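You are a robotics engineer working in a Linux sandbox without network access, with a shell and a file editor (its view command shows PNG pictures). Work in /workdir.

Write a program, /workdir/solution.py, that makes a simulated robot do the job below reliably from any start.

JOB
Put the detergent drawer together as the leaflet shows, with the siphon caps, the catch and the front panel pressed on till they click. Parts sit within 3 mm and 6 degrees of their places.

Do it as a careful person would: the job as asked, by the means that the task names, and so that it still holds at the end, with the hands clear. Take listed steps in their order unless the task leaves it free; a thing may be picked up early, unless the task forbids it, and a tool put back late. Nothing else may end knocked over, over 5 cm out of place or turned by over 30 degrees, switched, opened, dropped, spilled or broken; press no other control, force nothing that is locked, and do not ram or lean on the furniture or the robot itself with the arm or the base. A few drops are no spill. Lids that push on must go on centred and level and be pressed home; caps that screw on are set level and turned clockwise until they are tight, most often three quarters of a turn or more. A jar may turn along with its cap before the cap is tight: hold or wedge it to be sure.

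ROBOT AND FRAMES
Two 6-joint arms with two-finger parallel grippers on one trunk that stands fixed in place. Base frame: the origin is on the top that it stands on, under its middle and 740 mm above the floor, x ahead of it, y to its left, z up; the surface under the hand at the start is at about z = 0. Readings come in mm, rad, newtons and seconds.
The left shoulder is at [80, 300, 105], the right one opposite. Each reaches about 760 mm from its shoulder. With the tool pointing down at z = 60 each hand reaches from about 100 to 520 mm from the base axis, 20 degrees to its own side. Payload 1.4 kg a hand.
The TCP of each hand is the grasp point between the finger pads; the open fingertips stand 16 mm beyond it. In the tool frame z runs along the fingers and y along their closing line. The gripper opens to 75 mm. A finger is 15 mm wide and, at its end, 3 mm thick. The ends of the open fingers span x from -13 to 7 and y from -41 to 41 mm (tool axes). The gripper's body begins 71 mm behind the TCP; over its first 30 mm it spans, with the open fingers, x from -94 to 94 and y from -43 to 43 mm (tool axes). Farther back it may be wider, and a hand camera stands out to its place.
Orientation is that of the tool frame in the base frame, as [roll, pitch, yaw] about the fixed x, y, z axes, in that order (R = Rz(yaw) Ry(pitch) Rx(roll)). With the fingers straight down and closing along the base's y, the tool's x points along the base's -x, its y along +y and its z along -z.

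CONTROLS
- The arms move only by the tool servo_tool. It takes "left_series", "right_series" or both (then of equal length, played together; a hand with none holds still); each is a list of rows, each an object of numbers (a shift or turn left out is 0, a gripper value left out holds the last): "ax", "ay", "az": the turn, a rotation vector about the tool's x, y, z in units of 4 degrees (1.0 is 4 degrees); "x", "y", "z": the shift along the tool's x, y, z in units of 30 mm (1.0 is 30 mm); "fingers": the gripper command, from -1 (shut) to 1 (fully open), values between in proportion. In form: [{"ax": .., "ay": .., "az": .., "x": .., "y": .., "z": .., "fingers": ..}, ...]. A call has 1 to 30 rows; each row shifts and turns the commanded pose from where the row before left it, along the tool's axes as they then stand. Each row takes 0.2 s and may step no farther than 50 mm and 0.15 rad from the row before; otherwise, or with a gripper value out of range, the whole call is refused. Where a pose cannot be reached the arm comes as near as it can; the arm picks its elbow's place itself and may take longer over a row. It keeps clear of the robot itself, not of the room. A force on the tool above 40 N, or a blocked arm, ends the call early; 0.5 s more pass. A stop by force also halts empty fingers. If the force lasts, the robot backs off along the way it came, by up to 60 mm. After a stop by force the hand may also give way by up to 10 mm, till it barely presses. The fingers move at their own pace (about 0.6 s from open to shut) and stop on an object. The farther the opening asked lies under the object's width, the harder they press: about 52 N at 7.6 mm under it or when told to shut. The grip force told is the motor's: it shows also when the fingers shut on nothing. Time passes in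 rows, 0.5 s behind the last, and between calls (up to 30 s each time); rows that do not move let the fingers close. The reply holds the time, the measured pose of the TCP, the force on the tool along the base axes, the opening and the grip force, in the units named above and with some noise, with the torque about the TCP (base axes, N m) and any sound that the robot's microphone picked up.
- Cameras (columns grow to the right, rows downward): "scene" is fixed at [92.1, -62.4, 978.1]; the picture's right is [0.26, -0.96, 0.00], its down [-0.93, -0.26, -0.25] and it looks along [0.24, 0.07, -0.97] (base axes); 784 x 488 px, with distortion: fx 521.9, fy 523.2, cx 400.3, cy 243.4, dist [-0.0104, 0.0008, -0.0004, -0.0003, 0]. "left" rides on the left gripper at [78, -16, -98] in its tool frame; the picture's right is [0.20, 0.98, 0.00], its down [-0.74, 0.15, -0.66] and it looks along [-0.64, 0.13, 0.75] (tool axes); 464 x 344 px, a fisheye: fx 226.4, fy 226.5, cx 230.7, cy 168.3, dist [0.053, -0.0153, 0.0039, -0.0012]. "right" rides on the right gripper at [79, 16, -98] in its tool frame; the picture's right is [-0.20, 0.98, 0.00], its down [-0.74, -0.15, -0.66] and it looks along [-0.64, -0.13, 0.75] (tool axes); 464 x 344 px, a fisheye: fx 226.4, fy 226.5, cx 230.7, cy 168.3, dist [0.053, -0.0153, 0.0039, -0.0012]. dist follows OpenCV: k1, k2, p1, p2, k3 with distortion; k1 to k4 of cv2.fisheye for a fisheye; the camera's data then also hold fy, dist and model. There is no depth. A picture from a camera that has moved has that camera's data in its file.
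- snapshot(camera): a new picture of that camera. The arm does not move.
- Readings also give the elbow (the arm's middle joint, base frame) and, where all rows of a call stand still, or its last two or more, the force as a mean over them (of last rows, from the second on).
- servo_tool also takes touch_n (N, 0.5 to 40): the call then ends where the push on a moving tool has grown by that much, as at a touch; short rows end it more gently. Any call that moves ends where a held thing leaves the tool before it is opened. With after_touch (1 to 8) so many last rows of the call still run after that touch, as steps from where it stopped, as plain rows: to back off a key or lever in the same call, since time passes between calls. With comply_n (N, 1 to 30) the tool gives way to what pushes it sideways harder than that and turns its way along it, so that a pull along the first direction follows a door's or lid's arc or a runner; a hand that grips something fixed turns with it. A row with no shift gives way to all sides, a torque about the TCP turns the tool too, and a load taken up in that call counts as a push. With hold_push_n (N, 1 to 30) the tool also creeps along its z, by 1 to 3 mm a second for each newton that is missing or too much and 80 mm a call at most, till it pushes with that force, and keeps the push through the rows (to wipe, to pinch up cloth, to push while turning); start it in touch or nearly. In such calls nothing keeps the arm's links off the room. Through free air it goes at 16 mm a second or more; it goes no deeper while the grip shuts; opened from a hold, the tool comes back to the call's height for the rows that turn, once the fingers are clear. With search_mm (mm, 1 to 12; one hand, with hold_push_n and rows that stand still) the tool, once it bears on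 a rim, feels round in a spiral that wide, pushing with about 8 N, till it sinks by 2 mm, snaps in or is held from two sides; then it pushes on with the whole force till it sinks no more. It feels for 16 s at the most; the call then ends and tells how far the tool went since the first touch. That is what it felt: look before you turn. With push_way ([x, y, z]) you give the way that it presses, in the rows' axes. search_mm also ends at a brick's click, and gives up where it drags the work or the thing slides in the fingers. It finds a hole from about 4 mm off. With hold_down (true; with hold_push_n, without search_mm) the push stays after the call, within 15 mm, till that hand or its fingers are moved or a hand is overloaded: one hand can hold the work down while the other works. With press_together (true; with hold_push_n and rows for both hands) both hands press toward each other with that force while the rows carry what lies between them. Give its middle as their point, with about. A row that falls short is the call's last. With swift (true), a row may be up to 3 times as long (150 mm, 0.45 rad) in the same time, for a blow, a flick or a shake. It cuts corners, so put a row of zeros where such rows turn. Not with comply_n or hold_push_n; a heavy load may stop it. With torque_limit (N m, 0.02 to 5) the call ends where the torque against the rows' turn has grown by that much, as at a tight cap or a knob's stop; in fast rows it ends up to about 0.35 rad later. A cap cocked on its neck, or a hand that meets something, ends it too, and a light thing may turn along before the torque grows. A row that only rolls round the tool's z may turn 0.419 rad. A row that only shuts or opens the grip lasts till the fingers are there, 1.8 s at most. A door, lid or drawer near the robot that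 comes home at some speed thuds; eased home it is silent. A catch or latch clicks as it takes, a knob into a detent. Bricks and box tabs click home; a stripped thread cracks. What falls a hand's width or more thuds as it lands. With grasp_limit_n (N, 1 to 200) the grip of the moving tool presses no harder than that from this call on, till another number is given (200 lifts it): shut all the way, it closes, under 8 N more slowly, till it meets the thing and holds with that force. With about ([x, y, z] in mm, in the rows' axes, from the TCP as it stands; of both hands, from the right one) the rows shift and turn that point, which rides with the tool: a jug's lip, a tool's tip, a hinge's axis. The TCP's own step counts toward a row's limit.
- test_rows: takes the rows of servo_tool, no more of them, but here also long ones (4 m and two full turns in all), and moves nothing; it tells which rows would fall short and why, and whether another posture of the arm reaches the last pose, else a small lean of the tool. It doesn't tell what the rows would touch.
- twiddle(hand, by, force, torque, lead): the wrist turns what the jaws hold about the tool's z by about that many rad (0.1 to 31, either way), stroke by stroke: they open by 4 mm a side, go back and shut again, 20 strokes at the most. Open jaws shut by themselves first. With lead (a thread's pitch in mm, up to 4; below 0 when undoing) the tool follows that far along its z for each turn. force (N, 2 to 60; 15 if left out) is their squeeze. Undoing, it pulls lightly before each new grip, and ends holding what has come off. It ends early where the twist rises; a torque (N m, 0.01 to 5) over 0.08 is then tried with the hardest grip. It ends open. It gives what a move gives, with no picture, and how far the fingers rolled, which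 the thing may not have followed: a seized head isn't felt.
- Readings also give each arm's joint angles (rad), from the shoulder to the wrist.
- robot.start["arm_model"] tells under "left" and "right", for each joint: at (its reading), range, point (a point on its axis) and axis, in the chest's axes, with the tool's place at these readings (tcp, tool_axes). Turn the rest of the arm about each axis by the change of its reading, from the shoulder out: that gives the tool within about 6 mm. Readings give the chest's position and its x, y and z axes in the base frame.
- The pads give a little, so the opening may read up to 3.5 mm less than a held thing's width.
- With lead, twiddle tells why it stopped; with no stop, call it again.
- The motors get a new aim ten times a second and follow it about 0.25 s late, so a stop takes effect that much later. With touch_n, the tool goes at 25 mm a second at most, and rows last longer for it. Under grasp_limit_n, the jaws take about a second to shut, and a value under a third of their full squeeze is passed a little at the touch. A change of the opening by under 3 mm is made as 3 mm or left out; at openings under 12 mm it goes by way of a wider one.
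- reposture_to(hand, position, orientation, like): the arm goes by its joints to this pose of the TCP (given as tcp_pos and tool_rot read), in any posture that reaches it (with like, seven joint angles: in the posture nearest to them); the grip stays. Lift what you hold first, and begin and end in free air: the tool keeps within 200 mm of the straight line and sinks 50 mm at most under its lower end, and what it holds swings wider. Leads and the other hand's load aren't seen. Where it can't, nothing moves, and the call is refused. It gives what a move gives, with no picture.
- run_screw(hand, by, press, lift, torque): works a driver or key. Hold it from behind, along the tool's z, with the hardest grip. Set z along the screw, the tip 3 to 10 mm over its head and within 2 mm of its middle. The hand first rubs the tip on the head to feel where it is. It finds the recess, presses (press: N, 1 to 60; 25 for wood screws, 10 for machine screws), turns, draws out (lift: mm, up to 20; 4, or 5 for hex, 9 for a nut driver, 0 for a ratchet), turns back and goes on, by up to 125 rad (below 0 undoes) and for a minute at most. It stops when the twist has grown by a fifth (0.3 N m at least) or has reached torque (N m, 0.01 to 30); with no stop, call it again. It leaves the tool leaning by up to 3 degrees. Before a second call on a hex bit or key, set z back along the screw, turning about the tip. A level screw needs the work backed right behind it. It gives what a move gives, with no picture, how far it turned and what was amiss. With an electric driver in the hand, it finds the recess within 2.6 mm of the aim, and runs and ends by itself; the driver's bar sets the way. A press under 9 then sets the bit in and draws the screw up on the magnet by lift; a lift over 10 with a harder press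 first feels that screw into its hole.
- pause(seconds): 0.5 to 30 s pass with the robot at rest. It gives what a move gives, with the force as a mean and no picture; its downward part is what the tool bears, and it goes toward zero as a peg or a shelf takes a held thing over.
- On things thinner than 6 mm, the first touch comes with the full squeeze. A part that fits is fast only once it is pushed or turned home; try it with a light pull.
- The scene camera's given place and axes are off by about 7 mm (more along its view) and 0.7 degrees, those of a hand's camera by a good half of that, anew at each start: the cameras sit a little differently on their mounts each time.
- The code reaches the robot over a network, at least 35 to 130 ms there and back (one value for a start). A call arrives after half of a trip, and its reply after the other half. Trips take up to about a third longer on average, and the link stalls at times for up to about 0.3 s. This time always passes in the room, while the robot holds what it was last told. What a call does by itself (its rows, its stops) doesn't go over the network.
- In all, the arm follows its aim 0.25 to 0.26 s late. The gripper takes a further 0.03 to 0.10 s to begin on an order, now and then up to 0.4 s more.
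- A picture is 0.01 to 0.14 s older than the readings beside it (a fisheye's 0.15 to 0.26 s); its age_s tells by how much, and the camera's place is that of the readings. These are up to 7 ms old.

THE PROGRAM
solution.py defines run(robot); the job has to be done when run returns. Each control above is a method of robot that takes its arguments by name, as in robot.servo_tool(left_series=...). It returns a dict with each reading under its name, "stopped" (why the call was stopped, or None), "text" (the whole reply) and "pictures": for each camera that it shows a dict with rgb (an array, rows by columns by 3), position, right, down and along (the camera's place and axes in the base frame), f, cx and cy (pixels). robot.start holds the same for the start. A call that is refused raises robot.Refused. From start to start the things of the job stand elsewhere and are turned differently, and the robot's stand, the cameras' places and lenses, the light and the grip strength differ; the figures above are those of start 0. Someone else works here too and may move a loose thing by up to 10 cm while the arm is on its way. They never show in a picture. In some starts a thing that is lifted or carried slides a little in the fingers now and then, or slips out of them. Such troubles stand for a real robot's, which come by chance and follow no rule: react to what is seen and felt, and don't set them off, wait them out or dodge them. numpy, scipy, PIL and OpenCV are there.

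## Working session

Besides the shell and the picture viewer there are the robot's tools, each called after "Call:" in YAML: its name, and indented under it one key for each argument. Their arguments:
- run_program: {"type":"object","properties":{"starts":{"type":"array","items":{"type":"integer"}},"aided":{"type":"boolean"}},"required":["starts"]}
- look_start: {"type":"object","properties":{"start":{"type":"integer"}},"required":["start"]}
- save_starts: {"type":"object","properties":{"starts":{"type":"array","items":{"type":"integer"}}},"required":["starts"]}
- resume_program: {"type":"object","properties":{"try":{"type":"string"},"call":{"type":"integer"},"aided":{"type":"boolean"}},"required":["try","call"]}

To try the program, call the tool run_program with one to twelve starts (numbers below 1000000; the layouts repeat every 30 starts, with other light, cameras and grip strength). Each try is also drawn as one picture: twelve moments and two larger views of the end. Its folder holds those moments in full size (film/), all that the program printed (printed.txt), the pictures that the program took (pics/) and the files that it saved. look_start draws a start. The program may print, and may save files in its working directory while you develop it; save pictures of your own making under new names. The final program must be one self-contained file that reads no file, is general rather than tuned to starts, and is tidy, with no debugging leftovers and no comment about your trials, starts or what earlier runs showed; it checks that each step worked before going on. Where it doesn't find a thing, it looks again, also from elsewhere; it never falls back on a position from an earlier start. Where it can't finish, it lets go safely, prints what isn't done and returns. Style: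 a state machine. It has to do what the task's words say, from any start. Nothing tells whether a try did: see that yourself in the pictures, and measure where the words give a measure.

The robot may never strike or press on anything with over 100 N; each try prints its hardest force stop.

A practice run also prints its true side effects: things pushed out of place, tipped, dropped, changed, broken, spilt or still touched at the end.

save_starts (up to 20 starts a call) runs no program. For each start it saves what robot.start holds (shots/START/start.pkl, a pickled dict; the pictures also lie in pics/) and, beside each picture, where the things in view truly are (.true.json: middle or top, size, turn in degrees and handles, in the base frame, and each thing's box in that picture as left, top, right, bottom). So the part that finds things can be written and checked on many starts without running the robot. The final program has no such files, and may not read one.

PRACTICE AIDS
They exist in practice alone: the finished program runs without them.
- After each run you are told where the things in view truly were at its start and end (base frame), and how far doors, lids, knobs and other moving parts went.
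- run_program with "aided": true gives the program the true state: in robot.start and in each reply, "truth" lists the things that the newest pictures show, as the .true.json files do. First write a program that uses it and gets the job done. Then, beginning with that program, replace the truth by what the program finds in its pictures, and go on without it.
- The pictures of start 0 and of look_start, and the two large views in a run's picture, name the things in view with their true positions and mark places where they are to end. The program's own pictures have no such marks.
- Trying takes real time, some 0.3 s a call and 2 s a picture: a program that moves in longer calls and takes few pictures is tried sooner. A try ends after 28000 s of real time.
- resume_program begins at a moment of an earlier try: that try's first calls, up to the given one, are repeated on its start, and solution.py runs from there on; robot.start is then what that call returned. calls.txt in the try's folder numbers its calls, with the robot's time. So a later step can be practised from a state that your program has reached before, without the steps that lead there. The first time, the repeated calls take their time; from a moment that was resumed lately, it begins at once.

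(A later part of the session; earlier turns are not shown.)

```bash
cd /workdir; cat src/g_plan.py
```

```text
# ---------------------------------------------------------------- planning

TALLEST = 72.0
FIXTURES = Shape([drum(0, 58, 40, 58), drum(0, 32, 900, 32)]
                 + [s for y in (-300, 300) for s in (box(10, 110, y - 50, y + 50, 0, 140), box(20, 100, y - 105, y + 105, 0, 12))], 500)
AROUND_LEAFLET = Shape([Solid([(x, y, z) for x in (-222, 222) for y, z in ((-8, 0), (136, 272), (150, 272), (200, 0))])], 500)
ANY_LEAFLET = Shape([Solid([(x, y, z) for y in (-560, 520) for x, z in ((440, 0), (580, 270), (820, 270), (820, 0))])], 500)


class Room:
    """Height map of all that stands on the table, and the place that the other arm takes."""

    CORNER, SIZE = np.array([-260, -920]), np.array([1200, 1840])

    def __init__(self, world, without=None):
        self.world, self.maps = world, {}
        self.heights = np.zeros(self.SIZE, np.uint16)
        shapes = [(FIXTURES, np.eye(4))] + [(ANY_LEAFLET, np.eye(4))] * (not world.things["leaflet"].known)
        shapes += [(AROUND_LEAFLET if t.kind is LEAFLET else t.kind.shape, t.world()) for t in world.known(without) if not t.held()]
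        for shape, T in shapes:
            for solid in shape.solids:
                self.add(solid, T)

    def add(self, solid, T):
        corners = apply(T, solid.corners)[:, :2] - self.CORNER
        low, high = (np.clip(c, 0, self.SIZE).astype(int) for c in (corners.min(0) - 1, corners.max(0) + 2))
        x, y = (np.arange(low[k], high[k], dtype=np.float32) + self.CORNER[k] + 0.5 for k in range(2))
        top, bottom = np.full((len(x), len(y)), 999, np.float32), np.full((len(x), len(y)), -99, np.float32)
        for a, b, c, d in (solid.planes @ inv(T)).astype(np.float32):
            level = (0.3 - d - a * x[:, None] - b * y) / (c if abs(c) > 1e-4 else 1e-4)
            top, bottom = (np.minimum(top, level), bottom) if c > -1e-4 else (top, np.maximum(bottom, level))
        patch = self.heights[low[0]:high[0], low[1]:high[1]]
        patch[:] = np.maximum(patch, np.where(top > bottom, top, 0).clip(0, 999))

    def gap(self, points, radius, floor=0):
        """For each set of points, its least height above all that is within the radius."""
        cell = 1 if radius < 8 else 4
        if radius not in self.maps:
            heights = self.heights if cell == 1 else cv2.dilate(self.heights, np.ones((4, 4), np.uint8), anchor=(0, 0))[::4, ::4]
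            size = 2 * (radius // cell) + 1
            self.maps[radius] = cv2.dilate(heights, cv2.getStructuringElement(cv2.MORPH_ELLIPSE, (size, size)))
        index = np.clip((points[..., :2] - self.CORNER) // cell, 0, self.SIZE // cell - 1).astype(int)
        return (points[..., 2] - np.maximum(self.maps[radius][index[..., 0], index[..., 1]], floor)).min(-1)

    def near_gap(self, arm, q, width, load=None):
        """Above zero where postures leave the few mm that slow and watched moves need."""
        T = arm.tool_at(q)
        gaps = [self.gap(apply_each(T, tip_points(width)), 2) - 1.8, self.gap(apply_each(T, body_points(arm.hand, width)), 8) - 6,
                self.gap(arm_balls(arm.hand, q + arm.error())[..., 3:, :], 48) - BALL - 4]
        return np.min(gaps + ([] if load is None else [self.gap(apply_each(T, load), 2) - 1]), axis=0)

    def far_gap(self, arm, q, width, load=None):
        """Above zero where postures leave room for brisk moves, even if loose things have been shifted."""
        points = np.vstack([tip_points(width)[::4], body_points(arm.hand, width)] + ([] if load is None else [load]))
        return np.minimum(self.gap(apply_each(arm.tool_at(q), points), 20, TALLEST) - 14,
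                          self.gap(arm_balls(arm.hand, q + arm.error())[..., 3:, :], 60, TALLEST) - BALL - 14)

    def clear_of_robot(self, arm, q, margin=40):
        """Whether postures keep the hand off its own arm, and the arm off the other one."""
        hand, balls = self.cloud(arm, q)
        clear = np.linalg.norm(hand[:, ::3, None] - balls[:, None, :9], axis=-1).min((1, 2)) > BALL + 12
        clear &= own_gap(arm.hand, q) > -2
        clear &= ((chain(arm.hand, q)[1][3] - foot(arm.hand)) * rolls(2, -SIDE[arm.hand] * q[:, 0])[..., 0]).sum(1) > 50
        other = self.world.other(arm)
        for points, radius in zip(self.cloud(other, other.q[None]), (5, BALL)):
            tree = cKDTree(points[0])
            clear &= np.minimum(tree.query(hand[:, ::3])[0].min(1), tree.query(balls)[0].min(1) - BALL) > radius + margin
        return clear

    def cloud(self, arm, q):
        points = [tip_points(OPEN)[::12], body_points(arm.hand, OPEN)] + [p for p in [self.world.load(arm)] if p is not None]
        return apply_each(arm.tool_at(q), np.vstack(points)), arm_balls(arm.hand, q + arm.error())


@functools.lru_cache(None)
def grasps(kind):
    """The ways to grip a kind of thing: tool poses in its frame, widths, and what speaks against each."""
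    pad = np.array([(x, 0, z) for x, z in grid(np.arange(-19.5, 6, 1.5), np.arange(-7.25, 16, 1.5)) if x > -19 + 0.85 * z])
    found = []
    for axis, width, points, handicap in kind.pinches:
        closing = np.eye(3)[axis]
        hand = np.vstack([tip_points(round(width + 2)), body_points("left", round(width + 2)), body_points("right", 0)[-30:]])
        for point, side, angle in grid(points, (1, -1) if len(kind.turns) == 1 else (1,), range(0, 360, 15)):
            along = about(closing, angle) @ -EZ
            R = np.array([np.cross(side * closing, along), side * closing, along]).T
            G = pose(R, point - R @ PAD)
            touched = [pad[kind.shape.distance(apply(G, pad + s * (width / 2 - 1.2) * EY)) < 0] for s in (-1, 1)]
            area = min(len(t) for t in touched) * 1.5 ** 2
            gap = min(kind.shape.distance(apply(G, hand)).min(), gripper(round(width + 2)).distance(apply(inv(G), kind.shape.point)).min())
            if area > 25 and gap > 0.3:
                aside = np.linalg.norm((apply(G, np.vstack(touched).mean(0)) - kind.shape.middle)[:2] * (1 - closing[:2]))
                found.append((G, round(width), handicap + 80 / min(area, 250) + 0.05 * min(aside, 40)))
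    return tuple(np.array(column) for column in zip(*found))


def catches(kind, grasp, opening, up, margin):
    """Whether the open hand would catch on a thing on its way straight up from a grasp, or down to it."""
    return gripper(int(opening)).hides(-1e4 * up @ grasp[:3, :3], apply(inv(grasp), kind.shape.point[::2]), margin).any()


class Station:
    """A place where an arm takes or leaves a thing, coming straight down by the stroke."""

    def __init__(self, arm, grasp, width, cost, place, stroke):
        self.arm, self.grasp, self.width, self.place, self.stroke, self.cost = arm, grasp, width, place, stroke, cost


def station_costs(room, arm, tools, widths, strokes):
    """What speaks against each tool pose as the lower end of a stroke; endless if it can't be done."""
    cost = np.full(len(tools), np.inf)
    i = np.flatnonzero(tools[:, 2, 2] < -0.15)
    low = arm.joints_for(tools[i])
    high = arm.joints_for(tools[i] + np.multiply.outer(strokes[i], pose(None, EZ) - np.eye(4)))
    slack = np.minimum(leeway(low), leeway(high))
    reached = (slack > 0.04) & (np.abs(high - low).max(1) < 1)
    i, low, high, slack = i[reached], low[reached], high[reached], slack[reached]
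    for width in np.unique(widths[i]):
        k = np.flatnonzero(widths[i] == width)
        k = k[room.near_gap(arm, low[k], width + 8) > 0]
        own = np.minimum(own_gap(arm.hand, low[k]), own_gap(arm.hand, high[k]))
        k, own = k[own > 0], own[own > 0]
        T = tools[i[k]]
        tips = [room.gap(apply_each(T, tip_points(w)), r) for w, r in ((width + 8, 2), (min(width + 14, OPEN), 4))]
        body = room.gap(apply_each(T, body_points(arm.hand, width + 8)), 16)
        view = T[:, 2, :3] @ arm.camera.pose[:3, 2]
        cost[i[k]] = (2 * (1 + T[:, 2, 2]) + (1 + view) + 25 * np.maximum(0.25 - slack[k], 0) ** 2 * 2 + 2 * np.maximum(0.9 - low[k, 2], 0)
                      + 0.3 * np.clip(4.5 - tips[0], 0, 3) + 0.1 * np.clip(3 - tips[1], 0, 5) + 0.08 * np.clip(16 - body, 0, 10)
                      + 0.06 * np.maximum(20 - own, 0) + 3 * np.maximum(low[k, 2] - 2.4, 0)
                      + sum(3 * np.exp(-((low[k] - q) ** 2).sum(1) / 0.3 ** 2) for q in arm.shunned))
    return cost


def over_turns(room, arm, kind, places, poses, widths, stroke=None):
    """For places and grasps: the least cost among the thing's turns, the pose that has it, and the strokes."""
    turned = np.asarray(places)[:, None] @ np.array(kind.turns)
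    tools = turned[:, None] @ poses[None, :, None]
    top = apply_each(turned[:, 0], kind.shape.hull.corners)[..., 2].max(-1)[:, None, None]
    lowest = apply_each(tools, FINGER_END[:2])[..., 2].min(-1)
    lowest = np.minimum(lowest - top, room.gap(apply_each(tools, tip_points(30)[::16]), 12))
    strokes = np.maximum(9 - lowest, 20) if stroke is None else np.full(tools.shape[:3], stroke)
    costs = station_costs(room, arm, tools.reshape(-1, 4, 4), np.broadcast_to(widths[:, None], strokes.shape).ravel(), strokes.ravel())
    costs, ups = costs.reshape(strokes.shape), turned[..., 2, :3].round(2)
    for up in np.unique(ups.reshape(-1, 3), axis=0):
        facing = (ups == up).all(-1)
        for k in np.flatnonzero((np.isfinite(costs) & facing[:, None]).any((0, 2))):
            if catches(kind, poses[k], widths[k] + 8, up, 1.5):
                costs[:, k][facing] += np.inf if catches(kind, poses[k], widths[k] + 8, up, 0.2) else 0.5
    best = costs.argmin(2)
    return costs.min(2), turned[np.arange(len(turned))[:, None], best], np.take_along_axis(strokes, best[..., None], 2)[..., 0]


def off_the_table(kind, rest):
    """Zero for the grasps that can be had when a thing rests on the table like this, else endless."""
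    poses, widths, _ = grasps(kind)
    turned = rest @ np.array(kind.turns)
    tools = turned[None] @ poses[:, None]
    lowest = np.minimum(apply_each(tools, tip_points(8))[..., 2].min(-1) - 2, apply_each(tools, body_points("left", 8))[..., 2].min(-1) - 6)
    above = (lowest > 0) & (tools[..., 2, 2] < -0.3)
    free = [any(not catches(kind, G, width + 8, T[2, :3], 0.2) for T in turned[i]) for G, width, i in zip(poses, widths, above)]
    return np.where(free, 0, np.inf)


def best_of_each_way(costs, poses):
    """The cheapest grasp of each direction."""
    order = np.argsort(costs)[:np.isfinite(costs).sum()]
    return order[np.unique(poses[order, :3, :3].round(2).reshape(-1, 9) + 0.0, axis=0, return_index=True)[1]]


def free_places(room, thing, rest, home, rng):
    """Some poses in which a thing can be set down well apart from all others, with the detours to them."""
    kind = thing.kind
    period = 360 // len(kind.turns) if rest[2, 2] > 0.9 else 360
    turned = np.array([pose(about(EZ, yaw)) @ rest for yaw in range(0, period, 15)])
    places = np.vstack([pose(None, (x, y, 0)) @ turned for x, y in grid(range(180, 461, 40), range(-520, 521, 40))])
    places = places[room.gap(apply_each(places, kind.surface), 32) > -0.5]
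    detours = sum(np.linalg.norm(places[:, :2, 3] - end[:2], axis=1) for end in (thing.middle(), home[:3, 3]))
    near = np.argsort(detours + 800 * rng.random(len(places)))[:40 if period == 15 else 200]
    return places[near], detours[near]


def plan_move(world, thing, home, stroke, rng):
    """A station to take a thing at, one to leave it at, and whether that is its home or a place for a new grip."""
    kind, room = thing.kind, Room(world, thing)
    poses, widths, flaws = grasps(kind)
    takes = [over_turns(room, arm, kind, [thing.world()], poses, widths, stroke if thing.parent else None) for arm in world.arms]
    fits = [over_turns(room, arm, kind, [home], poses, widths, stroke) for arm in world.arms]
    take, fit = (np.array([result[0][0] for result in results]) for results in (takes, fits))
    onward, stop = 1.5 * (fit + flaws), np.full(take.shape, -1)
    if (take + onward).min() > 7 and kind is not GATE:
        rests = kind.rests[:1]
        if thing.world()[2, 2] < 0.9:
            rests.append(nearest_rest(kind, thing.world(), kind.rests))
        places, detours = (np.concatenate(c) for c in zip(*[free_places(room, thing, rest, home, rng) for rest in rests]))
        bare = [off_the_table(kind, rest) for rest in rests]
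        roles = [*take, *(take + bare[0]), *(fit + bare[0]), bare[0] + bare[-1]]
        chosen = np.unique(np.concatenate([best_of_each_way(role + flaws, poses) for role in roles]))
        leaves = [over_turns(room, arm, kind, places, poses[chosen], widths[chosen]) for arm in world.arms]
        between = np.array([result[0] for result in leaves])
        for _ in range(2):
            from_place = (between + onward[:, None, chosen]).min((0, 2)) + 2 + detours / 1000
            via = between + flaws[chosen] + from_place[:, None]
            stop[:, chosen] = np.where(via.min(1) < onward[:, chosen], via.argmin(1), stop[:, chosen])
            onward[:, chosen] = np.minimum(via.min(1), onward[:, chosen])
    a, k = np.unravel_index((take + onward).argmin(), take.shape)
    if not np.isfinite(take[a, k] + onward[a, k]):
        return None
    last = stop[a, k] < 0
    ends = [(takes[a], (0, k)), (fits[a], (0, k)) if last else (leaves[a], (stop[a, k], np.searchsorted(chosen, k)))]
    return [Station(world.arms[a], poses[k], widths[k], *(column[i] for column in result)) for result, i in ends] + [last]


def plan_set_down(world, arm, thing, width, rng):
    """A station at which an arm can stand or lay what it holds on the table."""
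    kind, room, grasp = thing.kind, Room(world), inv(thing.pose)
    rests = [np.eye(4), nearest_rest(kind, thing.world(), kind.rests)]
    places, detours = (np.concatenate(c) for c in zip(*[free_places(room, thing, rest, thing.world(), rng) for rest in rests]))
    costs, turned, strokes = (column[:, 0] for column in over_turns(room, arm, kind, places, grasp[None], np.array([width])))
    i = (costs + detours / 500).argmin()
    return Station(arm, grasp, width, costs[i], turned[i], strokes[i]) if np.isfinite(costs[i]) else None


def raised(q, angle):
    return q - angle * np.eye(6)[1]


def ladder(room, arm, T, width):
    """Postures that lead up from a tool pose, straight as far as the arm can, until there is room for brisk moves."""
    steps, straight = [arm.joints_for(T)], True
    for height in (4, *range(12, 150, 12)):
        q = arm.joints_for(shifted(T, height * EZ))
        straight = straight and leeway(q) > 0.04
        steps.append(q if straight else raised(steps[-1], 0.03))
        if room.far_gap(arm, steps[-1], width, room.world.load(arm)) > 0:
            break
    return steps


def route(room, arm, goal, width, rng):
    """Joint angles that lead from the arm's posture to the goal, or None."""
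    load, start = room.world.load(arm), arm.q
    ends = arm.tool_at(np.array([start, goal]))[:, :3, 3]
    allowed = min(room.near_gap(arm, np.array([start, goal]), width, load).min() - 1, 0)

    def free(a, b):
        q = np.linspace(a, b, int(np.abs(b - a) @ [25, 25, 20, 14, 10, 7]) + 3)[1:]
        close = np.linalg.norm(arm.tool_at(q)[:, None, :2, 3] - ends[:, :2], axis=2).min(1) < 35
        gaps = np.where(close, room.near_gap(arm, q, width, load) - allowed, room.far_gap(arm, q, width, load))
        return (gaps > 0).all() and room.clear_of_robot(arm, q, 40 * (not close.all())).all()

    lifts = [[raised(end, a) for a in (0, 0.1, 0.2, 0.35, 0.55) if leeway(raised(end, a)) > 0.02] for end in (start, goal)]
    ups, downs = ([q for q in lifted if free(end, q)] or [end] for lifted, end in zip(lifts, (start, goal)))
    for a, b in sorted(grid(ups, downs), key=lambda pair: -pair[0][1] - pair[1][1]):
        if free(a, b):
            return [a, b, goal]
    a, b = ups[-1], downs[-1]
    for i in range(60):
        share = rng.uniform(0.2, 1, 6) * [0, 1, 1, 1, 1, 0.5]
        first, second = (np.clip(q + share * (PARKED - q) + rng.normal(size=6) * i / 200, LOWEST + 0.1, HIGHEST - 0.1) for q in (a, b))
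        if free(a, first) and free(first, second) and free(second, b):
            return [a, first, second, b, goal]
    return None


def viewpoints(room, arm, points, distances, rng, judge):
    """Postures from which an arm's camera sees these points, the best first; judge rates the ways of looking."""
    count, target = 5000, points.mean(0)
    rays = unit(rng.normal(size=(count, 3)))
    rays[:, 2] = -np.abs(rays[:, 2])
    distance = rng.uniform(*distances, count)
    across = unit(np.cross(rays, rng.normal(size=(count, 3))))
    aside = Rotation.from_euler("xy", np.c_[rng.uniform(-26, -16, count), rng.uniform(-22, 22, count)], degrees=True)
    cameras = np.tile(np.eye(4), (count, 1, 1))
    cameras[:, :3, :3] = np.stack([across, np.cross(rays, across), rays], -1) @ aside.as_matrix()
    cameras[:, :3, 3] = target - rays * distance[:, None]
    q = arm.joints_for(cameras @ inv(arm.camera.pose))
    costs = judge(rays) + distance / 200 + 0.1 * np.abs(q - arm.q).max(1)
    i = np.flatnonzero(leeway(q) > 0.15)
    i = i[room.far_gap(arm, q[i], OPEN) > 0]
    i = i[np.argsort(costs[i])][:150]
    i = i[room.clear_of_robot(arm, q[i], 70)][:30]
    screens = room.world.other(arm).screens(3) + [(t.kind.shape, t.world(), -0.3) for t in room.world.known()]
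    for k in i:
        hidden = np.any([shape.hides(apply(inv(T), cameras[k, :3, 3]), apply(inv(T), points), margin)
                         for shape, T, margin in screens], axis=0)
        costs[k] += 5 * hidden.mean()
    return [(costs[k], q[k]) for k in i[np.argsort(costs[i])][:4]]
```

```bash
cd /workdir; cat src/h_job.py
```

```text
# ---------------------------------------------------------------- the job

class Step:
    """A part, what it goes into, its place there, and how high above that it begins to fit closely."""

    def __init__(self, part, host, home, entry, clicks=False):
        self.part, self.host, self.home, self.entry, self.clicks = part, host, pose(None, home), entry, clicks


STEPS = [Step("panel", "drawer", (0, -120.8, 0), RIM, True),
         Step("catch", "drawer", (36.45, 92.2, 34), RIM - 34, True),
         Step("gate", "drawer", (-29.5, 65.3, FLOOR), RIM - FLOOR),
         Step("basket", "drawer", (-29.5, -76.5, FLOOR), RIM - FLOOR),
         Step("bleach cup", "drawer", (36.5, 26.7, FLOOR), RIM - FLOOR),
         Step("softener cup", "drawer", (36.5, -61.5, FLOOR), RIM - FLOOR),
         Step("first cap", "bleach cup", (0, 0, 4.5), 28, True),
         Step("second cap", "softener cup", (0, 0, 4.5), 28, True)]

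OVER_OWN_SIDE = np.array([-0.70, -0.25, 1.95, 1.2, 0.7, 1.8])
OVER_MIDDLE = np.array([0.63, 0, 1.4, 1.3, 1.32, 1.45])
ASIDE = PARKED - 0.6 * np.eye(6)[0]
HOVER = 4.0
PRESSES = (8, 13, 18, 23, 28, 32, 36)  # N
MOST_PLANS, MOST_TAPS, MOST_HALTS = 14, 12, 30

# The way of the panel's lower hook: outward, backward and upward from its place, and the panel's tilt. It comes down
# beside the drawer's plate, nudges that from the front, slips in behind it, and takes the drawer along till both fit.
HOOKING = [(10, -3.5, RIM + HOVER, 6), (10, -3.5, 37, 6), (10, 3.5, 37, 6), (-3, 6, 37, 6), (-4, 8, 33, 0), (-4, 8, 26, 0)]


class Job:
    """The state machine: each state is a method that returns the next one."""

    def __init__(self, robot):
        self.world, self.rng = World(robot), np.random.default_rng(0)
        self.steps, self.undone = list(STEPS), []
        self.step = self.part = self.host = self.arm = self.helper = self.halted = None
        self.plans = self.taps = self.halts = 0

    def run(self):
        state = self.survey
        while state:
            try:
                state = state()
            except Halted as halt:
                print("halted:", halt)
                self.halted, self.halts = halt.arm, self.halts + 1
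                state = self.recover if self.halts < MOST_HALTS else None
        for name in self.undone + [step.part for step in self.steps]:
            print("not done:", name)

    # -- moves that the states share

    def travel(self, arm, goal, width=None):
        """Takes an arm to a posture, over all that is in the way; false if there is no way."""
        if not arm.aim_known:
            arm.reset_aim()
        path = route(Room(self.world), arm, goal, OPEN if self.world.load(arm) is None else round(arm.width), self.rng)
        if path is not None:
            arm.follow(path, width)
        return path is not None

    def park(self, arm):
        if np.abs(arm.q - ASIDE).max() > 0.1:
            self.travel(arm, ASIDE, 0)

    def go_over(self, tool, width):
        """Takes the working hand high above a tool pose; false if there is no way."""
        arm, held = self.arm, self.part.held()
        self.park(self.world.other(arm))
        return self.travel(arm, ladder(Room(self.world), arm, tool, width)[-1], None if held else width)

    def descend(self, tool, width):
        """Comes down briskly from high above a tool pose."""
        above = ladder(Room(self.world), self.arm, tool, width)
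        self.arm.follow(above[::-2] + above[:1], None if self.part.held() else width)

    def rise(self, arm):
        arm.follow(ladder(Room(self.world), arm, arm.tool.world(), round(arm.width))[1:])

    def shun(self, tool):
        """Makes later plans keep away from the posture for a tool pose."""
        self.arm.shunned.append(self.arm.joints_for(tool))

    def view(self, arms, points, distances=(200, 300), judge=lambda rays: rays[:, 2]):
        """Brings the camera of one of these arms to see the points; returns that arm, or None."""
        room = Room(self.world)
        views = [(cost, q, arm) for arm in arms for cost, q in viewpoints(room, arm, points, distances, self.rng, judge)]
        return next((arm for _, q, arm in sorted(views, key=lambda view: view[0]) if self.travel(arm, q, 0)), None)

    def around(self, point):
        return [t for t in self.world.things.values() if t is self.part or np.linalg.norm((t.middle() - point)[:2]) < 150 + t.kind.shape.radius]

    def come_down(self, goal, height, watched, tolerance, helper=None):
        """Brings the tool to this height over its goal, looking and correcting; false if the goal moves or is missed."""
        arm, first = self.arm, goal()
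        run_up = arm.run_up(shifted(first, height * EZ))
        for extra in (2.5 * (arm.gain > 0.7), 0, 0, 0):
            arm.approach(arm.joints_for(shifted(goal(), (height + extra) * EZ)), run_up)
            for camera in (arm, helper) if helper else (arm,):
                self.world.look(camera, watched)
            if not self.part.known or np.linalg.norm(goal()[:3, 3] - first[:3, 3]) > 12 or self.part.held() and not self.holds():
                return False
            if self.beside(goal()) < tolerance:
                return True
        return self.beside(goal()) < 3

    def beside(self, goal):
        """How far the fingertips, or the foot of what they hold, are from being straight over their goal."""
        corners = self.part.kind.shape.hull.corners
        points = apply(self.part.pose, corners[corners[:, 2] < 1]) if self.part.held() else tip_points(20)[::8]
        return np.linalg.norm((apply(self.arm.tool.world(), points) - apply(goal, points))[:, :2], axis=1).max()

    def glide(self, start, end, pace):
        """Moves the tool along the line between two poses, by so many mm a row."""
        move = offset(inv(start) @ end)
        shares = np.linspace(0, 1, int(np.linalg.norm(move * [1, 1, 1, 120, 120, 120]) / pace) + 2)[1:]
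        self.arm.glide(self.arm.joints_for(np.array([start @ nudge(move * share) for share in shares])))

    def sink(self, goal, height, pace):
        """Lowers the tool to this height over its goal; returns the height that it gets to."""
        self.glide(shifted(goal, self.height_over(goal) * EZ), shifted(goal, height * EZ), pace)
        return self.height_over(goal)

    def height_over(self, goal):
        return apply(self.arm.tool.world(), PAD)[2] - apply(goal, PAD)[2]

    def opening(self, tool):
        """The widest useful opening that fits at a tool pose, or None."""
        room, q, place = Room(self.world, self.part), self.arm.joints_for(tool), self.part.world()
        gaps = {width: room.near_gap(self.arm, q, width) for width in np.minimum(self.width + np.array([20, 14, 10, 7]), OPEN)
                if width < self.width + 8 or not catches(self.part.kind, inv(place) @ tool, width, place[2, :3], 1.5)}
        return next((width for width, gap in gaps.items() if gap > min(max(gaps.values()) - 0.1, 0) and gap > -2), None)

    def holds(self):
        return max(self.width - 4.5, 0.8) < self.arm.width < self.width + 3

    def place(self):
        """Where the part is to be left."""
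        return self.host.world() @ self.seat if self.final else self.leave.place

    def tool_at_place(self):
        return self.place() @ inv(self.part.pose)

    def tool_hooking(self, outward, backward, upward, tilt):
        """The tool's pose for a point on the way of the panel's lower hook."""
        hook = pose(None, (72 * self.side, 0, 0))
        moved = pose(about(EY, tilt * self.side), (outward * self.side, backward, upward))
        return self.place() @ hook @ moved @ inv(hook) @ inv(self.part.pose)

    def room_at(self, tool):
        """Above zero if the arm can have this tool pose with what it holds."""
        arm, q = self.arm, self.arm.joints_for(tool)
        return min(100 * leeway(q), Room(self.world).near_gap(arm, q, round(arm.width)) + 3, own_gap(arm.hand, q) + 3)

    # -- the states

    def survey(self):
        """Looks over the table from both hands and from above."""
        world = self.world
        for arm in world.arms:
            arm.follow([raised(arm.q, arm.q[1] + 0.25), OVER_OWN_SIDE], 0)
        for camera in (None, *world.arms):
            world.look(camera)
        for arm in world.arms:
            arm.follow([OVER_MIDDLE])
            world.look(arm)
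            arm.follow([ASIDE])
        world.look()
        return self.search

    def search(self):
        """Looks from elsewhere for what is missing."""
        world = self.world
        wanted = [self.part] if self.part else list(world.things.values())
        spots = np.array(grid((420, 160), (-150, 150, -450, 450), [20])) + self.rng.normal(size=(8, 3)) * [30, 30, 0]
        if self.part:
            spots = np.vstack([self.part.middle() * [1, 1, 0] + 20 * EZ] * 2 + [spots])
            spots = spots[np.argsort(np.linalg.norm(spots - spots[0], axis=1))][:6]
            for arm in world.arms:
                self.park(arm)
            world.look()
        for spot in spots:
            if all(thing.known for thing in wanted):
                break
            world.look(self.view(world.arms, spot[None], (280, 380)))
        return self.plan if self.part else self.next_step

    def next_step(self):
        if not self.steps:
            return self.finish
        self.step, self.plans = self.steps[0], 0
        self.part, self.host = self.world.things[self.step.part], self.world.things[self.step.host]
        for arm in self.world.arms:
            arm.shunned = []
        return self.plan if self.host.known and (self.host.fitted or self.host is self.world.drawer) else self.give_up

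    def give_up(self):
        self.undone.append(self.steps.pop(0).part)
        return self.next_step

    def plan(self):
        """Chooses the arm and the grip, and whether the part has to be set down for a new grip."""
        part, home = self.part, self.step.home
        self.plans += 1 if part.known else 3
        if self.plans > MOST_PLANS:
            return self.give_up
        if not part.known:
            return self.search
        if not part.oriented:
            return self.find_ribs
        plan = plan_move(self.world, part, self.host.world() @ home, self.host.kind.shape.high[2] - home[2, 3] + 12, self.rng)
        if plan is None:
            return self.inspect
        self.take, self.leave, self.final = plan
        self.arm, self.grasp, self.width = self.take.arm, self.take.grasp, self.take.width
        self.seat, self.taps, self.helper = inv(self.host.world()) @ self.leave.place, 0, None
        part.turn_over(inv(part.world()) @ self.take.place)
        return self.reach

    def inspect(self):
        """Has a closer look at the part and at what stands round it."""
        self.world.look(self.view(self.world.arms, apply(self.part.world(), self.part.kind.surface)))
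        return self.plan

    def find_ribs(self):
        """Finds out which end of the catch has the ribs."""
        world, part = self.world, self.part
        middle = pose(None, part.kind.shape.middle)
        ways = [middle @ pose(about(EX, angle)) @ inv(middle) for angle in (0, 90, 180, 270)]
        scores, rays_used = np.zeros(4), np.zeros((1, 3))
        for _ in range(4):
            T = part.world()
            lying, along = abs(T[2, 0]) > 0.9, T[:3, 1] if abs(T[2, 1]) < 0.7 else T[:3, 2]
            arm = self.view(world.arms, apply(T, part.kind.surface), (150, 240), lambda rays: (rays @ rays_used.T > 0.985).sum(1)
                            + (5 * rays[:, 2] if lying else 4 * np.abs(rays[:, 2] + 0.65) - 2 * np.abs(rays @ along)))
            world.look(arm, [part])
            if not part.known:
                return self.plan
            if apart(part.kind, T, part.world()) > 12:
                scores[:] = 0
            if arm and world.seen(part):
                rays_used = np.vstack([rays_used, unit(part.middle() - arm.camera.world()[:3, 3])])
                scores = np.maximum(scores, [ribbing(world.view, part.within(arm.camera)[0] @ way) for way in ways])
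            if scores.max() > max(0.8, 2 * np.sort(scores)[-2]):
                break
        else:
            scores += [0.8 * ((part.world() @ way)[2, 2] < -0.9) for way in ways]
        T = part.world() @ ways[scores.argmax()]
        if scores.argmax():
            part.lay(levelled(part.kind, T, nearest_rest(part.kind, T, part.kind.rests)), 1.5, 2)
        part.oriented = True
        return self.plan

    def reach(self):
        """Goes over the part and makes sure that it is still there."""
        world, part = self.world, self.part
        before = part.world()
        if not self.go_over(before @ self.grasp, OPEN):
            self.shun(before @ self.grasp)
            return self.plan
        world.look(self.arm, self.around(part.middle()))
        if not world.seen(part):
            return self.inspect
        return self.grip if part.oriented and apart(part.kind, before, part.world()) < 12 else self.plan

    def grip(self):
        """Comes down round the part, shuts the fingers and lifts it."""
        world, arm, part = self.world, self.arm, self.part

        def goal():
            return part.world() @ self.grasp

        width = self.opening(goal())
        if width is None:
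            return self.plan
        self.descend(shifted(goal(), (self.take.stroke + 6) * EZ), width)
        if self.come_down(goal, self.take.stroke - 2, [part], 1.6) and part.oriented:
            self.sink(goal(), 0.3, 5)
            world.look(arm, [part])
            if 1 < self.height_over(goal()) < 12:
                self.sink(goal(), -0.3, 2)
            if abs(self.height_over(goal())) < 3 and self.beside(goal()) < 4:
                arm.fingers(max(self.width - 8, 0))
                if self.holds():
                    part.pinch(arm, self.grasp)
                    self.rise(arm)
                    return self.carry
                arm.fingers(width)
            self.shun(goal())
            part.unsettle(3, 5)
        self.rise(arm)
        world.look(arm, [part])
        return self.plan

    def carry(self):
        """Takes the part over its place, and sees whether it can still be left there."""
        world, arm, part = self.world, self.arm, self.part
        world.look(arm, [part])
        before = self.tool_at_place()
        if self.holds() and self.room_at(before) > 0 and self.go_over(before, round(arm.width)):
            part.unsettle(0.5, 1)
            world.look(arm, self.around(self.place()[:3, 3]))
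            free = self.final or Room(world).gap(apply(self.place(), part.kind.surface), 7) > -0.5
            if self.holds() and free and self.room_at(self.tool_at_place()) > 0:
                if np.linalg.norm(self.tool_at_place()[:3, 3] - before[:3, 3]) > 15:
                    return self.carry
                return self.watch if self.final else self.set_down
        return self.put_away if self.holds() else self.lose

    def put_away(self):
        """Gives up the place that was planned for the part in the hand, and finds it one on the table."""
        self.shun(self.tool_at_place())
        self.plans += 1
        self.leave, self.final = plan_set_down(self.world, self.arm, self.part, self.width, self.rng), False
        if self.leave is None or self.plans > 2 * MOST_PLANS:
            return self.lower_here
        return self.carry

    def lower_here(self):
        """Lowers the part onto whatever is below it."""
        arm = self.arm
        gap = Room(self.world).gap(apply(arm.tool.world(), np.vstack([self.world.load(arm), tip_points(OPEN)])), 2)
        self.sink(shifted(arm.tool.world(), -gap * EZ), 0, 5)
        return self.release

    def set_down(self):
        """Stands or lays the part on the table."""
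        self.descend(shifted(self.tool_at_place(), 20 * EZ), round(self.arm.width))
        self.come_down(self.tool_at_place, 9, [self.part], 3)
        if not self.holds():
            return self.lose
        self.sink(self.tool_at_place(), -2, 2.5)
        return self.release

    def watch(self):
        """Comes down near the seat, and has the other hand's camera watch from the side."""
        world, arm, part = self.world, self.arm, self.part
        self.descend(shifted(self.tool_at_place(), (self.step.entry + (26 if part.kind is CAP else 16)) * EZ), round(arm.width))
        own = unit((part.middle() - arm.camera.world()[:3, 3]) * [1, 1, 0])
        points = apply(shifted(part.world(), -12 * EZ), part.kind.surface)
        self.helper = self.view([world.other(arm)], points, (200, 330), lambda rays: 2 * (rays @ own) ** 2 + 2 * (rays[:, 2] + 0.6) ** 2)
        if self.helper:
            world.look(self.helper, [part, self.host])
        return self.hook if part.kind is PANEL else self.enter

    def enter(self):
        """Lines the part up and tries its seat lightly; each time a little farther off the aim."""
        aside = about(EZ, 137.5 * self.taps)[:, 0] * 0.55 * np.sqrt(max(self.taps - 1, 0))

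        def goal():
            return shifted(self.tool_at_place(), aside)

        if not self.come_down(goal, self.step.entry + HOVER, [self.part, self.host], 0.9, self.helper):
            return self.start_over
        if self.sink(goal(), self.step.entry - 8, 2.5) < self.step.entry - 2.2:
            return self.lower
        self.taps += 1
        self.world.drawer.unsettle(0.5, 0.3)
        self.part.unsettle(0.3, 0.7)
        return self.enter if self.taps < MOST_TAPS else self.start_over

    def hook(self):
        """Hooks the panel over one end of the drawer's plate, then levels it over the other end."""
        world, arm, rooms = self.world, self.arm, {}
        for self.side in (1, -1):
            low = self.tool_hooking(*HOOKING[1])
            corner = apply(low @ self.part.pose, grid([85 * self.side], (-20, 10), [0]))
            rooms[self.side] = min(self.room_at(low), Room(world, world.drawer).gap(corner, 7), 10) + self.rng.random()
        self.side = max(rooms, key=rooms.get)
        self.glide(arm.tool.world(), shifted(self.tool_hooking(*HOOKING[0]), 10 * EZ), 8)
        if not self.come_down(lambda: self.tool_hooking(*HOOKING[0]), 0, [self.part], 1.5, self.helper):
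            return self.start_over
        way = [self.tool_hooking(*point) for point in HOOKING]
        for start, end in zip(way, way[1:]):
            self.glide(start, end, 2.5)
            if self.height_over(end) > 4.5:
                break
        world.drawer.unsettle(5, 2)
        world.look(arm, [self.part])
        self.taps += 2
        return self.lower if self.height_over(way[-1]) < 4.5 else self.start_over

    def start_over(self):
        """Lifts the part clear of its seat for another try."""
        self.taps += 1
        self.world.drawer.unsettle(2, 1)
        self.part.unsettle(1, 2)
        self.rise(self.arm)
        return self.carry if self.taps < MOST_TAPS else self.put_away

    def lower(self):
        """Slides the part down its seat."""
        tool = self.arm.tool.world()
        height = self.sink(shifted(tool, -self.height_over(self.tool_at_place()) * EZ), -3, 3)
        if not self.holds():
            return self.lose
        if height > 5:
            self.taps += 2
            return self.start_over
        return self.press if self.step.clicks else self.release

    def press(self):
        """Pushes the part straight down, harder and harder, until it clicks."""
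        arm = self.arm
        rest, tool = arm.aim, arm.tool.world()
        per_newton = arm.bending(PAD, -tool[2, :3]) + 0.1 * (arm.joints_for(shifted(tool, -EZ)) - arm.q)
        force = 0
        for more in PRESSES:
            if arm.clicked:
                break
            arm.play([rest + f * per_newton for f in np.linspace(force, more, 3)[1:]])
            force = more
        arm.play([rest + f * per_newton for f in np.linspace(force, 0, 4)[1:]])
        if arm.clicked:
            return self.release
        self.taps += 3
        return self.start_over

    def release(self):
        """Lets go and draws the hand up."""
        world, arm, part = self.world, self.arm, self.part
        arm.relax()
        if self.final:
            world.drawer.unsettle(1.5, 0.7)
            world.look(arm, [part])
            part.put(self.host, self.seat, spread(1.5, 2))
            part.fitted = True
        else:
            part.lay(levelled(part.kind, part.world(), nearest_rest(part.kind, part.world(), part.kind.rests)), 3, 4)
        tool, place = arm.tool.world(), part.world()
        arm.fingers(self.opening(tool) or self.width + 8)
        if not self.final and catches(part.kind, inv(place) @ tool, arm.width, place[2, :3], 2):
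            self.glide(tool, tool @ pose(None, -12 * EZ), 4)
        self.rise(arm)
        world.drawer.unsettle(0.5, 0.3)
        world.look(arm, [part])
        return self.check if self.final else self.plan

    def check(self):
        """Sees whether the part sits where it belongs; what has clicked does."""
        world, part = self.world, self.part
        seen = world.seen(part)
        if not self.step.clicks and (self.helper or not seen):
            world.look(self.helper or self.view(world.arms, apply(part.world(), part.kind.surface)), [part])
        error = offset(inv(self.seat) @ part.pose)
        part.fitted = self.step.clicks or np.linalg.norm(error[:3]) < 2.6 and np.linalg.norm(error[3:]) < 5 * DEG
        if not part.fitted:
            return self.plan
        self.steps.pop(0)
        return self.next_step

    def lose(self):
        """The part has left the fingers."""
        self.part.move_to(None)
        self.part.known = False
        self.rise(self.arm)
        return self.search

    def recover(self):
        """After a halt: gets clear, with the part if it is still held, and avoids that posture from now on."""
        arm = self.halted
        arm.shunned.append(arm.q)
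        if self.part and self.part.parent is arm.tool:
            if not self.holds():
                return self.lose
            if self.final and self.step.clicks and arm.clicked:
                return self.release
            self.taps += 3
            return self.start_over
        self.rise(arm)
        if not self.part:
            return self.search
        if self.part.held():
            return self.start_over
        return self.check if self.part.fitted and self.steps[:1] == [self.step] else self.inspect if self.steps else self.finish

    def finish(self):
        for arm in self.world.arms:
            self.park(arm)
        self.world.look()


def run(robot):
    Job(robot).run()
```

```bash
cd /workdir; cat dev/trace.py dev/guard.py dev/build.sh dev/rl.py dev/rw.py dev/seq.py dev/t.sh dev/truthw.py; ls runs | tail -30
```

```text
# ---- development only: tracing
import pickle as _pk, time as _tm, os as _os
_os.makedirs('ov', exist_ok=True)
_LOG = open('log.pkl', 'wb'); _FULL = open('trace.txt', 'w'); _N = [0, 0.0, _tm.process_time()]
np.set_printoptions(linewidth=200, suppress=True, precision=2)
def say(*a, loud=False):
    line = '[%d %.0fs] ' % (_N[0], _N[1]) + ' '.join(str(x) for x in a); _FULL.write(line + '\n'); _FULL.flush()
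    if loud: print(line)
def six(v): return np.r_[v[:3], v[3:] / DEG].round(2)
class _Logged:
    def __init__(s, robot): s._r = robot; s.start, s.Refused = robot.start, robot.Refused; _pk.dump(('start', {}, robot.start), _LOG)
    def __getattr__(s, name):
        def call(**k):
            r = getattr(s._r, name)(**k); _N[0] += 1; _N[1] = r.get('time_s', _N[1]); _pk.dump((name, k, r), _LOG); _LOG.flush()
            if name == 'snapshot': _truth[:] = r.get('truth', [])
            else:
                extra = [l for l in r['text'].splitlines() if not l.startswith(('time_s', 'left', 'right', 'chest'))]
                h = k.get('hand') or ('left' if 'left_series' in k else 'right')
                say('   ', name[:5], h[0], len(k.get(h + '_series', [])), 'rows', r[h + '_tcp_pos'], 'F', r[h + '_contact_force'], 'w', r[h + '_gripper_width'], r[h + '_finger_force'], r['stopped'] or '', *extra)
            return r
        return call
def _overlay(W, z=2):
    v = W.view; im = cv2.resize(v.rgb[:, :, ::-1], None, fx=z, fy=z, interpolation=cv2.INTER_CUBIC); back = inv(W.camera.world())
    for t in W.known():
        if W.seen(t) or t in _tried:
            try: o = Outline(v, t.kind.shape, t.kind.colour, back @ t.world(), t.world()[2, :3], [(a, back @ b, c) for a, b, c in W.screens(t, t.world())])
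            except Exception: continue
            for u in o.uv: cv2.circle(im, tuple(int(a) for a in ((u + .5) * z - .5) * 16), 10, (0, 255, 0) if W.seen(t) else (0, 0, 255), -1, cv2.LINE_AA, 4)
    im = im[::-1, ::-1].copy() if v.fisheye else im
    cv2.putText(im, '%d' % _N[0], (5, 25), 0, 0.9, (0, 255, 255), 2); return im
_tried, _notes, _truth, _DONE = [], [], [], []
def _wrap(cls, name, after):
    inner = getattr(cls, name)
    def outer(self, *a, **k):
        r = inner(self, *a, **k); after(self, r, *a, **k); return r
    outer.__name__ = name; setattr(cls, name, outer)
_NAMES = {'drawer':'detergent drawer','leaflet':'detergent drawer leaflet','panel':'drawer front panel','basket':'tablet basket','catch':'release catch','gate':'liquid gate','first cap':'siphon cap','second cap':'siphon cap'}
def _versus(t):
    c = [x for x in _truth if x['name'] == _NAMES.get(t.name, t.name)]
    if not c or t.kind is LEAFLET: return ''
    m = t.middle(); x = min(c, key=lambda x: np.linalg.norm(m - x['centre'])); T = t.world()
    return '%s(%.0f %.0f %.0f t%.0f/%.0f y%.0f/%.0f)' % (t.name.split()[0], *(m - x['centre']), np.arccos(np.clip(T[2, 2], -1, 1)) / DEG, x['tilt'], np.arctan2(T[1, 0], T[0, 0]) / DEG, x['yaw'])
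def _dump(W):
    names = {id(t): n for n, t in W.things.items()}; names.update({id(a.tool): a.hand for a in W.arms})
    return dict(cov=W.belief.cov.copy(), overhead=W.overhead.pose, arms=[(a.q, a.errors.copy(), a.width, a.tool.pose, a.camera.pose) for a in W.arms],
                things={n: ({k: v for k, v in vars(t).items() if k not in ('belief', 'parent', 'kind')}, names.get(id(t.parent))) for n, t in W.things.items()}, looks=W.looks)
_look0 = World.look
def _look1(W, arm=None, only=None):
    _pk.dump(('belief', dict(arm=arm and arm.hand, only=only and [t.name for t in only], n=_N[0] + 1), _dump(W)), _LOG); return _look0(W, arm, only)
World.look = _look1
def _looked(W, r, arm=None, only=None):
    say('  look', arm.hand if arm else 'scene', ' '.join(_notes), ' '.join('%s:MISS(%.2f)' % (t.name, t.score) for t in set(_tried) if not W.seen(t)), '| unknown:', *[t.name for t in W.things.values() if not t.known])
    if _truth: say('    vs truth', *[_versus(t) for t in W.things.values() if W.seen(t) or t in _tried])
    if OVERLAYS: cv2.imwrite('ov/%04d.jpg' % _N[0], _overlay(W))
    del _tried[:], _notes[:]
OVERLAYS = globals().get('OVERLAYS', False)
_wrap(World, 'look', _looked)
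_wrap(World, 'follow', lambda W, r, t: r or _tried.append(t))
_wrap(World, 'fuse', lambda W, r, s, f, c, sh: _notes.append('%s:%.2f/%.0f%%/x%.0f' % (getattr(f, 'name', 'fingers').split()[0], s.score, 100 * s.seen, W.surprise)))
def _off(J, r, goal):
    T = J.arm.tool.world(); pt = apply(J.part.pose, [0, 0, 0]) if J.part.held() else PAD
    sl = J.part.within(J.host)[1] if J.part.held() else J.arm.tool.within(J.part)[1]
    say('  off %.2f' % r, (apply(T, pt) - apply(goal, pt)).round(2), (turn_of(T[:3, :3] @ goal[:3, :3].T) / DEG).round(2), 'sd', six(np.sqrt(np.diag(sl @ J.world.belief.cov @ sl.T))), 'lead', (J.arm.lead * 1000).round(), 'inhand', six(offset(J.part.pose @ J.grasp)) if J.part.held() else '')
_wrap(Job, 'beside', _off)
def _seat(J): return ('vs seat', six(offset(inv(J.place()) @ J.part.world()))) if J.part.held() else ()
_wrap(Job, 'sink', lambda J, r, g, h, p: say('  sink to %.1f got %.1f' % (h, r)))
_wrap(Job, 'glide', lambda J, r, a, b, p: say('  glide short by', (apply(b, PAD) - apply(J.arm.tool.world(), PAD)).round(1), *_seat(J)))
_rib0 = ribbing
def ribbing(view, T):
    r = _rib0(view, T); say('  ribbing %.2f' % r); return r
_wrap(Job, 'travel', lambda J, r, arm, *a: r or say('  NO ROUTE', arm.hand, loud=True))
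_KINDS = {n: v for n, v in list(globals().items()) if isinstance(v, Kind)}
class _Saver(_pk.Pickler):
    def persistent_id(s, o):
        if isinstance(o, _Logged): return 'robot'
        if isinstance(o, View): return 'none'
        if isinstance(o, Kind): return next(n for n, v in _KINDS.items() if v is o)
        if isinstance(o, Step): return 'step:' + o.part
        if isinstance(o, type) and globals().get(o.__name__) is o: return o.__name__
class _Loader(_pk.Unpickler):
    def persistent_load(s, n): return s.robot if n == 'robot' else None if n == 'none' else next(x for x in _ALL if x.part == n[5:]) if n.startswith('step:') else globals()[n]
def load_job(path, robot):
    l = _Loader(open(path, 'rb')); l.robot = robot; return l.load()
_ALL = globals().get('_ALL', STEPS)
_os.makedirs('jobs', exist_ok=True)
def _state(name):
    inner = getattr(Job, name)
    def outer(J):
        _Saver(open('jobs/%d_%s.pkl' % (_N[0], name), 'wb')).dump(J)
        say(name, J.part.name if J.part else '', 'cpu %.0f' % (_tm.process_time() - _N[2]), loud=name in ('recover', 'inspect', 'give_up', 'finish', 'lose', 'put_away', 'lower_here') or name == 'search' and J.part)
        r = inner(J)
        if name == 'plan' and r.__name__ == 'reach':
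            tl = lambda st: '%+d' % round(np.degrees(np.arccos(-(st.place @ st.grasp)[2, 2])) * np.sign((st.place @ st.grasp)[2, 0] + 1e-9))
            say('plan', J.part.name, J.arm.hand, 'w', J.take.width, 'pad', apply(J.take.grasp, PAD).round(), tl(J.take), tl(J.leave), J.part.middle().round(), 'final' if J.final else J.leave.place[:3, 3].round())
        if name == 'watch' and not J.helper: say('  nohelper')
        if name == 'check': _DONE.append('%s:%d/%d' % (J.part.name.split()[0], J.plans, J.taps)); say('checked', J.part.name, 'taps', J.taps, six(offset(inv(J.seat) @ J.part.pose)), 'click' * J.arm.clicked, r.__name__, loud=r.__name__ == 'plan')
        return r
    outer.__name__ = name; setattr(Job, name, outer)
for _n, _f in list(vars(Job).items()):
    if callable(_f) and _f.__code__.co_argcount == 1 and _n not in ('run', 'holds', 'place', 'tool_at_place') and _f.__name__ == _n and _f.__code__.co_name != 'outer' and _f.__code__.co_firstlineno >= Job.survey.__code__.co_firstlineno * (Job.survey.__code__.co_name != 'outer'): _state(_n)
_plain_run = run
def run(robot):
    try: _run(robot)
    finally: say('plans/taps', *_DONE, loud=True)
def _run(robot):
    if 'RESUME' not in globals(): return _plain_run(_Logged(robot))
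    folder, n, state = RESUME; _N[0] = n
    J = load_job('/workdir/runs/%s/jobs/%d_%s.pkl' % (folder, n, state), _Logged(robot))
    J.survey = globals().get('resumed', lambda J: lambda: getattr(J, state))(J); J.run()


# ---- development only: watchdog
import faulthandler as _fh, time as _time, sys as _sys
_inner_run = run
class _Guarded:
    def __init__(s, robot, limit):
        s._r, s._end = robot, _time.time() + limit
        s.start, s.Refused = robot.start, robot.Refused
    def __getattr__(s, name):
        def call(**k):
            if _time.time() > s._end: raise SystemExit('watchdog: whole run too long')
            _fh.dump_traceback_later(400, exit=True, file=_sys.__stderr__)
            r = getattr(s._r, name)(**k)
            _fh.dump_traceback_later(150, exit=True, file=_sys.__stderr__)
            return r
        return call
def run(robot):
    _fh.dump_traceback_later(150, exit=True, file=_sys.__stderr__)
    try: _inner_run(_Guarded(robot, globals().get('LIMIT', 600)))
    finally: _fh.cancel_dump_traceback_later()
#!/bin/bash
# build.sh [extra python lines]: development build
cd /workdir; cat src/*.py > solution.py; echo -e "\n$1\n" >> solution.py; cat dev/trace.py dev/guard.py >> solution.py; python3 -m py_compile solution.py
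"reading a run's log"
import pickle,glob
def load(run):
    f=open(glob.glob('/workdir/runs/'+run+'*/log.pkl')[0] if '/' not in run else run,'rb'); out=[]
    while True:
        try: out.append(pickle.load(f))
        except Exception: break
    calls=[c for c in out if c[0]!='belief']; beliefs={c[1]['n']:c for c in out if c[0]=='belief'}
    return calls,beliefs
"a World restored from a run's belief dump before picture n"
from lib import *
from rl import load
def restore(C,B,n,W=None):
    class R:
        start=C[0][2]
        def snapshot(s,camera): return C[s.n][2]
    if W is None: W=World(R())
    W.robot.n=n; _,k,d=B[n]; W.belief.cov=d['cov'].copy(); W.overhead.pose=d['overhead']; W.looks=d['looks']
    for a,(q,e,w,t,c) in zip(W.arms,d['arms']): a.q,a.errors,a.width,a.tool.pose,a.camera.pose=q,e.copy(),w,t,c
    par={**W.things,**{a.hand:a.tool for a in W.arms}}
    for name,(v,p) in d['things'].items(): vars(W.things[name]).update(v); W.things[name].parent=par.get(p)
    arm=next((a for a in W.arms if a.hand==k['arm']),None); only=k['only'] and [W.things[x] for x in k['only']]
    return W,arm,only
def setview(W,C,n,arm):
    W.view=View(list(C[n][2]['pictures'].values())[0]); W.camera=arm.camera if arm else W.overhead
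"seq.py run: the states of a run, compressed"
import sys,re,glob
for run in sys.argv[1:]:
  for d in sorted(glob.glob('/workdir/runs/'+run)):
    out=[];part=None;last=None
    for l in open(d+'/trace.txt'):
        m=re.match(r'\[(\d+) \d+s\] (\w+) (.*?) ?cpu',l)
        if 'nohelper' in l: out.append('NH')
        if 'NO ROUTE' in l: out.append('NR')
        p=re.match(r'\[(\d+) \d+s\] plan .* (left|right) w (\d+) .* ([+-]\d+) ([+-]\d+) .*(final|\])$',l.strip())
        if p: out.append('<%s%s %s %s%s>'%(p[2][0],p[3],p[4],p[5],'F' if p[6]=='final' else ''))
        if not m: continue
        n,s,pt=m.groups()
        if s in('next_step','reach','release','carry'): continue
        if pt!=part: out.append('\n  %s:'%pt.upper()); part=pt
        if s==last and s=='enter': out[-1]+='+'
        else: out.append({'plan':'P'+n,'grip':'g','watch':'w','enter':'e','lower':'l','press':'p','check':'c','set_down':'sd','start_over':'SO','hook':'h','find_ribs':'rib'}.get(s,s.upper()+n))
        last=s
    print(d.split('/')[-1],' '.join(out))
#!/bin/bash
# t.sh run from to [exclude]: short trace
dev/tr.sh $1 $2 $3 "${4:-look|truth}" 400 | sed -E 's/ sd \[[^]]*\]//; s/ lead \[[^]]*\]//; s/ inhand $//; s/^\[([0-9]+) [0-9]+s\]/\1/; s/servo //; s/ rows / /; s/; the commanded.*//; s/, the hardest at.*//; s/, / /g; s/\[ /[/g' | cut -c1-${5:-170}
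"a World filled from the true poses of a layout"
from lib import *
from cam import truth,start
def true_pose(kind,x):
    if kind is LEAFLET: R=about(EZ,x['yaw']); return pose(R,np.r_[x['centre'][:2],0]-R@[0,96,0])
    if kind is GATE: R=about(EZ,x['yaw']); return pose(R,np.r_[x['centre'][:2],6])
    rest=kind.rests[1 if x['tilt']>45 else 0]
    return pose(about(EZ,x['yaw']),np.r_[x['centre'][:2],0])@rest
def layout(s):
    TR=truth(s); out={}
    for n,kind in {"drawer": DRAWER, "leaflet": LEAFLET, "panel": PANEL, "softener cup": SOFTENER, "bleach cup": BLEACH,"basket": BASKET, "catch": CATCH, "gate": GATE, "first cap": CAP, "second cap": CAP}.items():
        c=[x for x in TR if x['name']==NAMES.get(n,n)]
        if n=='second cap': c=c[1:]
        if c: out[n]=true_pose(kind,c[0])
    if 'gate' in out: out['stand']=shifted(out['gate'],[0,0,-6])
    return out
def make(s):
    class R: start=globals()['start'](s)
    W=World(R())
    for n,T in layout(s).items():
        if n=='gate': W.gate.known=True
        else: W.things[n].lay(T,1,1)
    return W
012_start0
012_start1
012_start23
013_start0
014_start0
015_start0
016_start100
016_start101
016_start102
016_start103
016_start104
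016_start105
016_start106
016_start107
016_start108
016_start109
016_start110
016_start111
017_start120
017_start121
017_start122
017_start123
017_start124
017_start125
017_start126
017_start127
017_start128
017_start129
017_start130
017_start131
```

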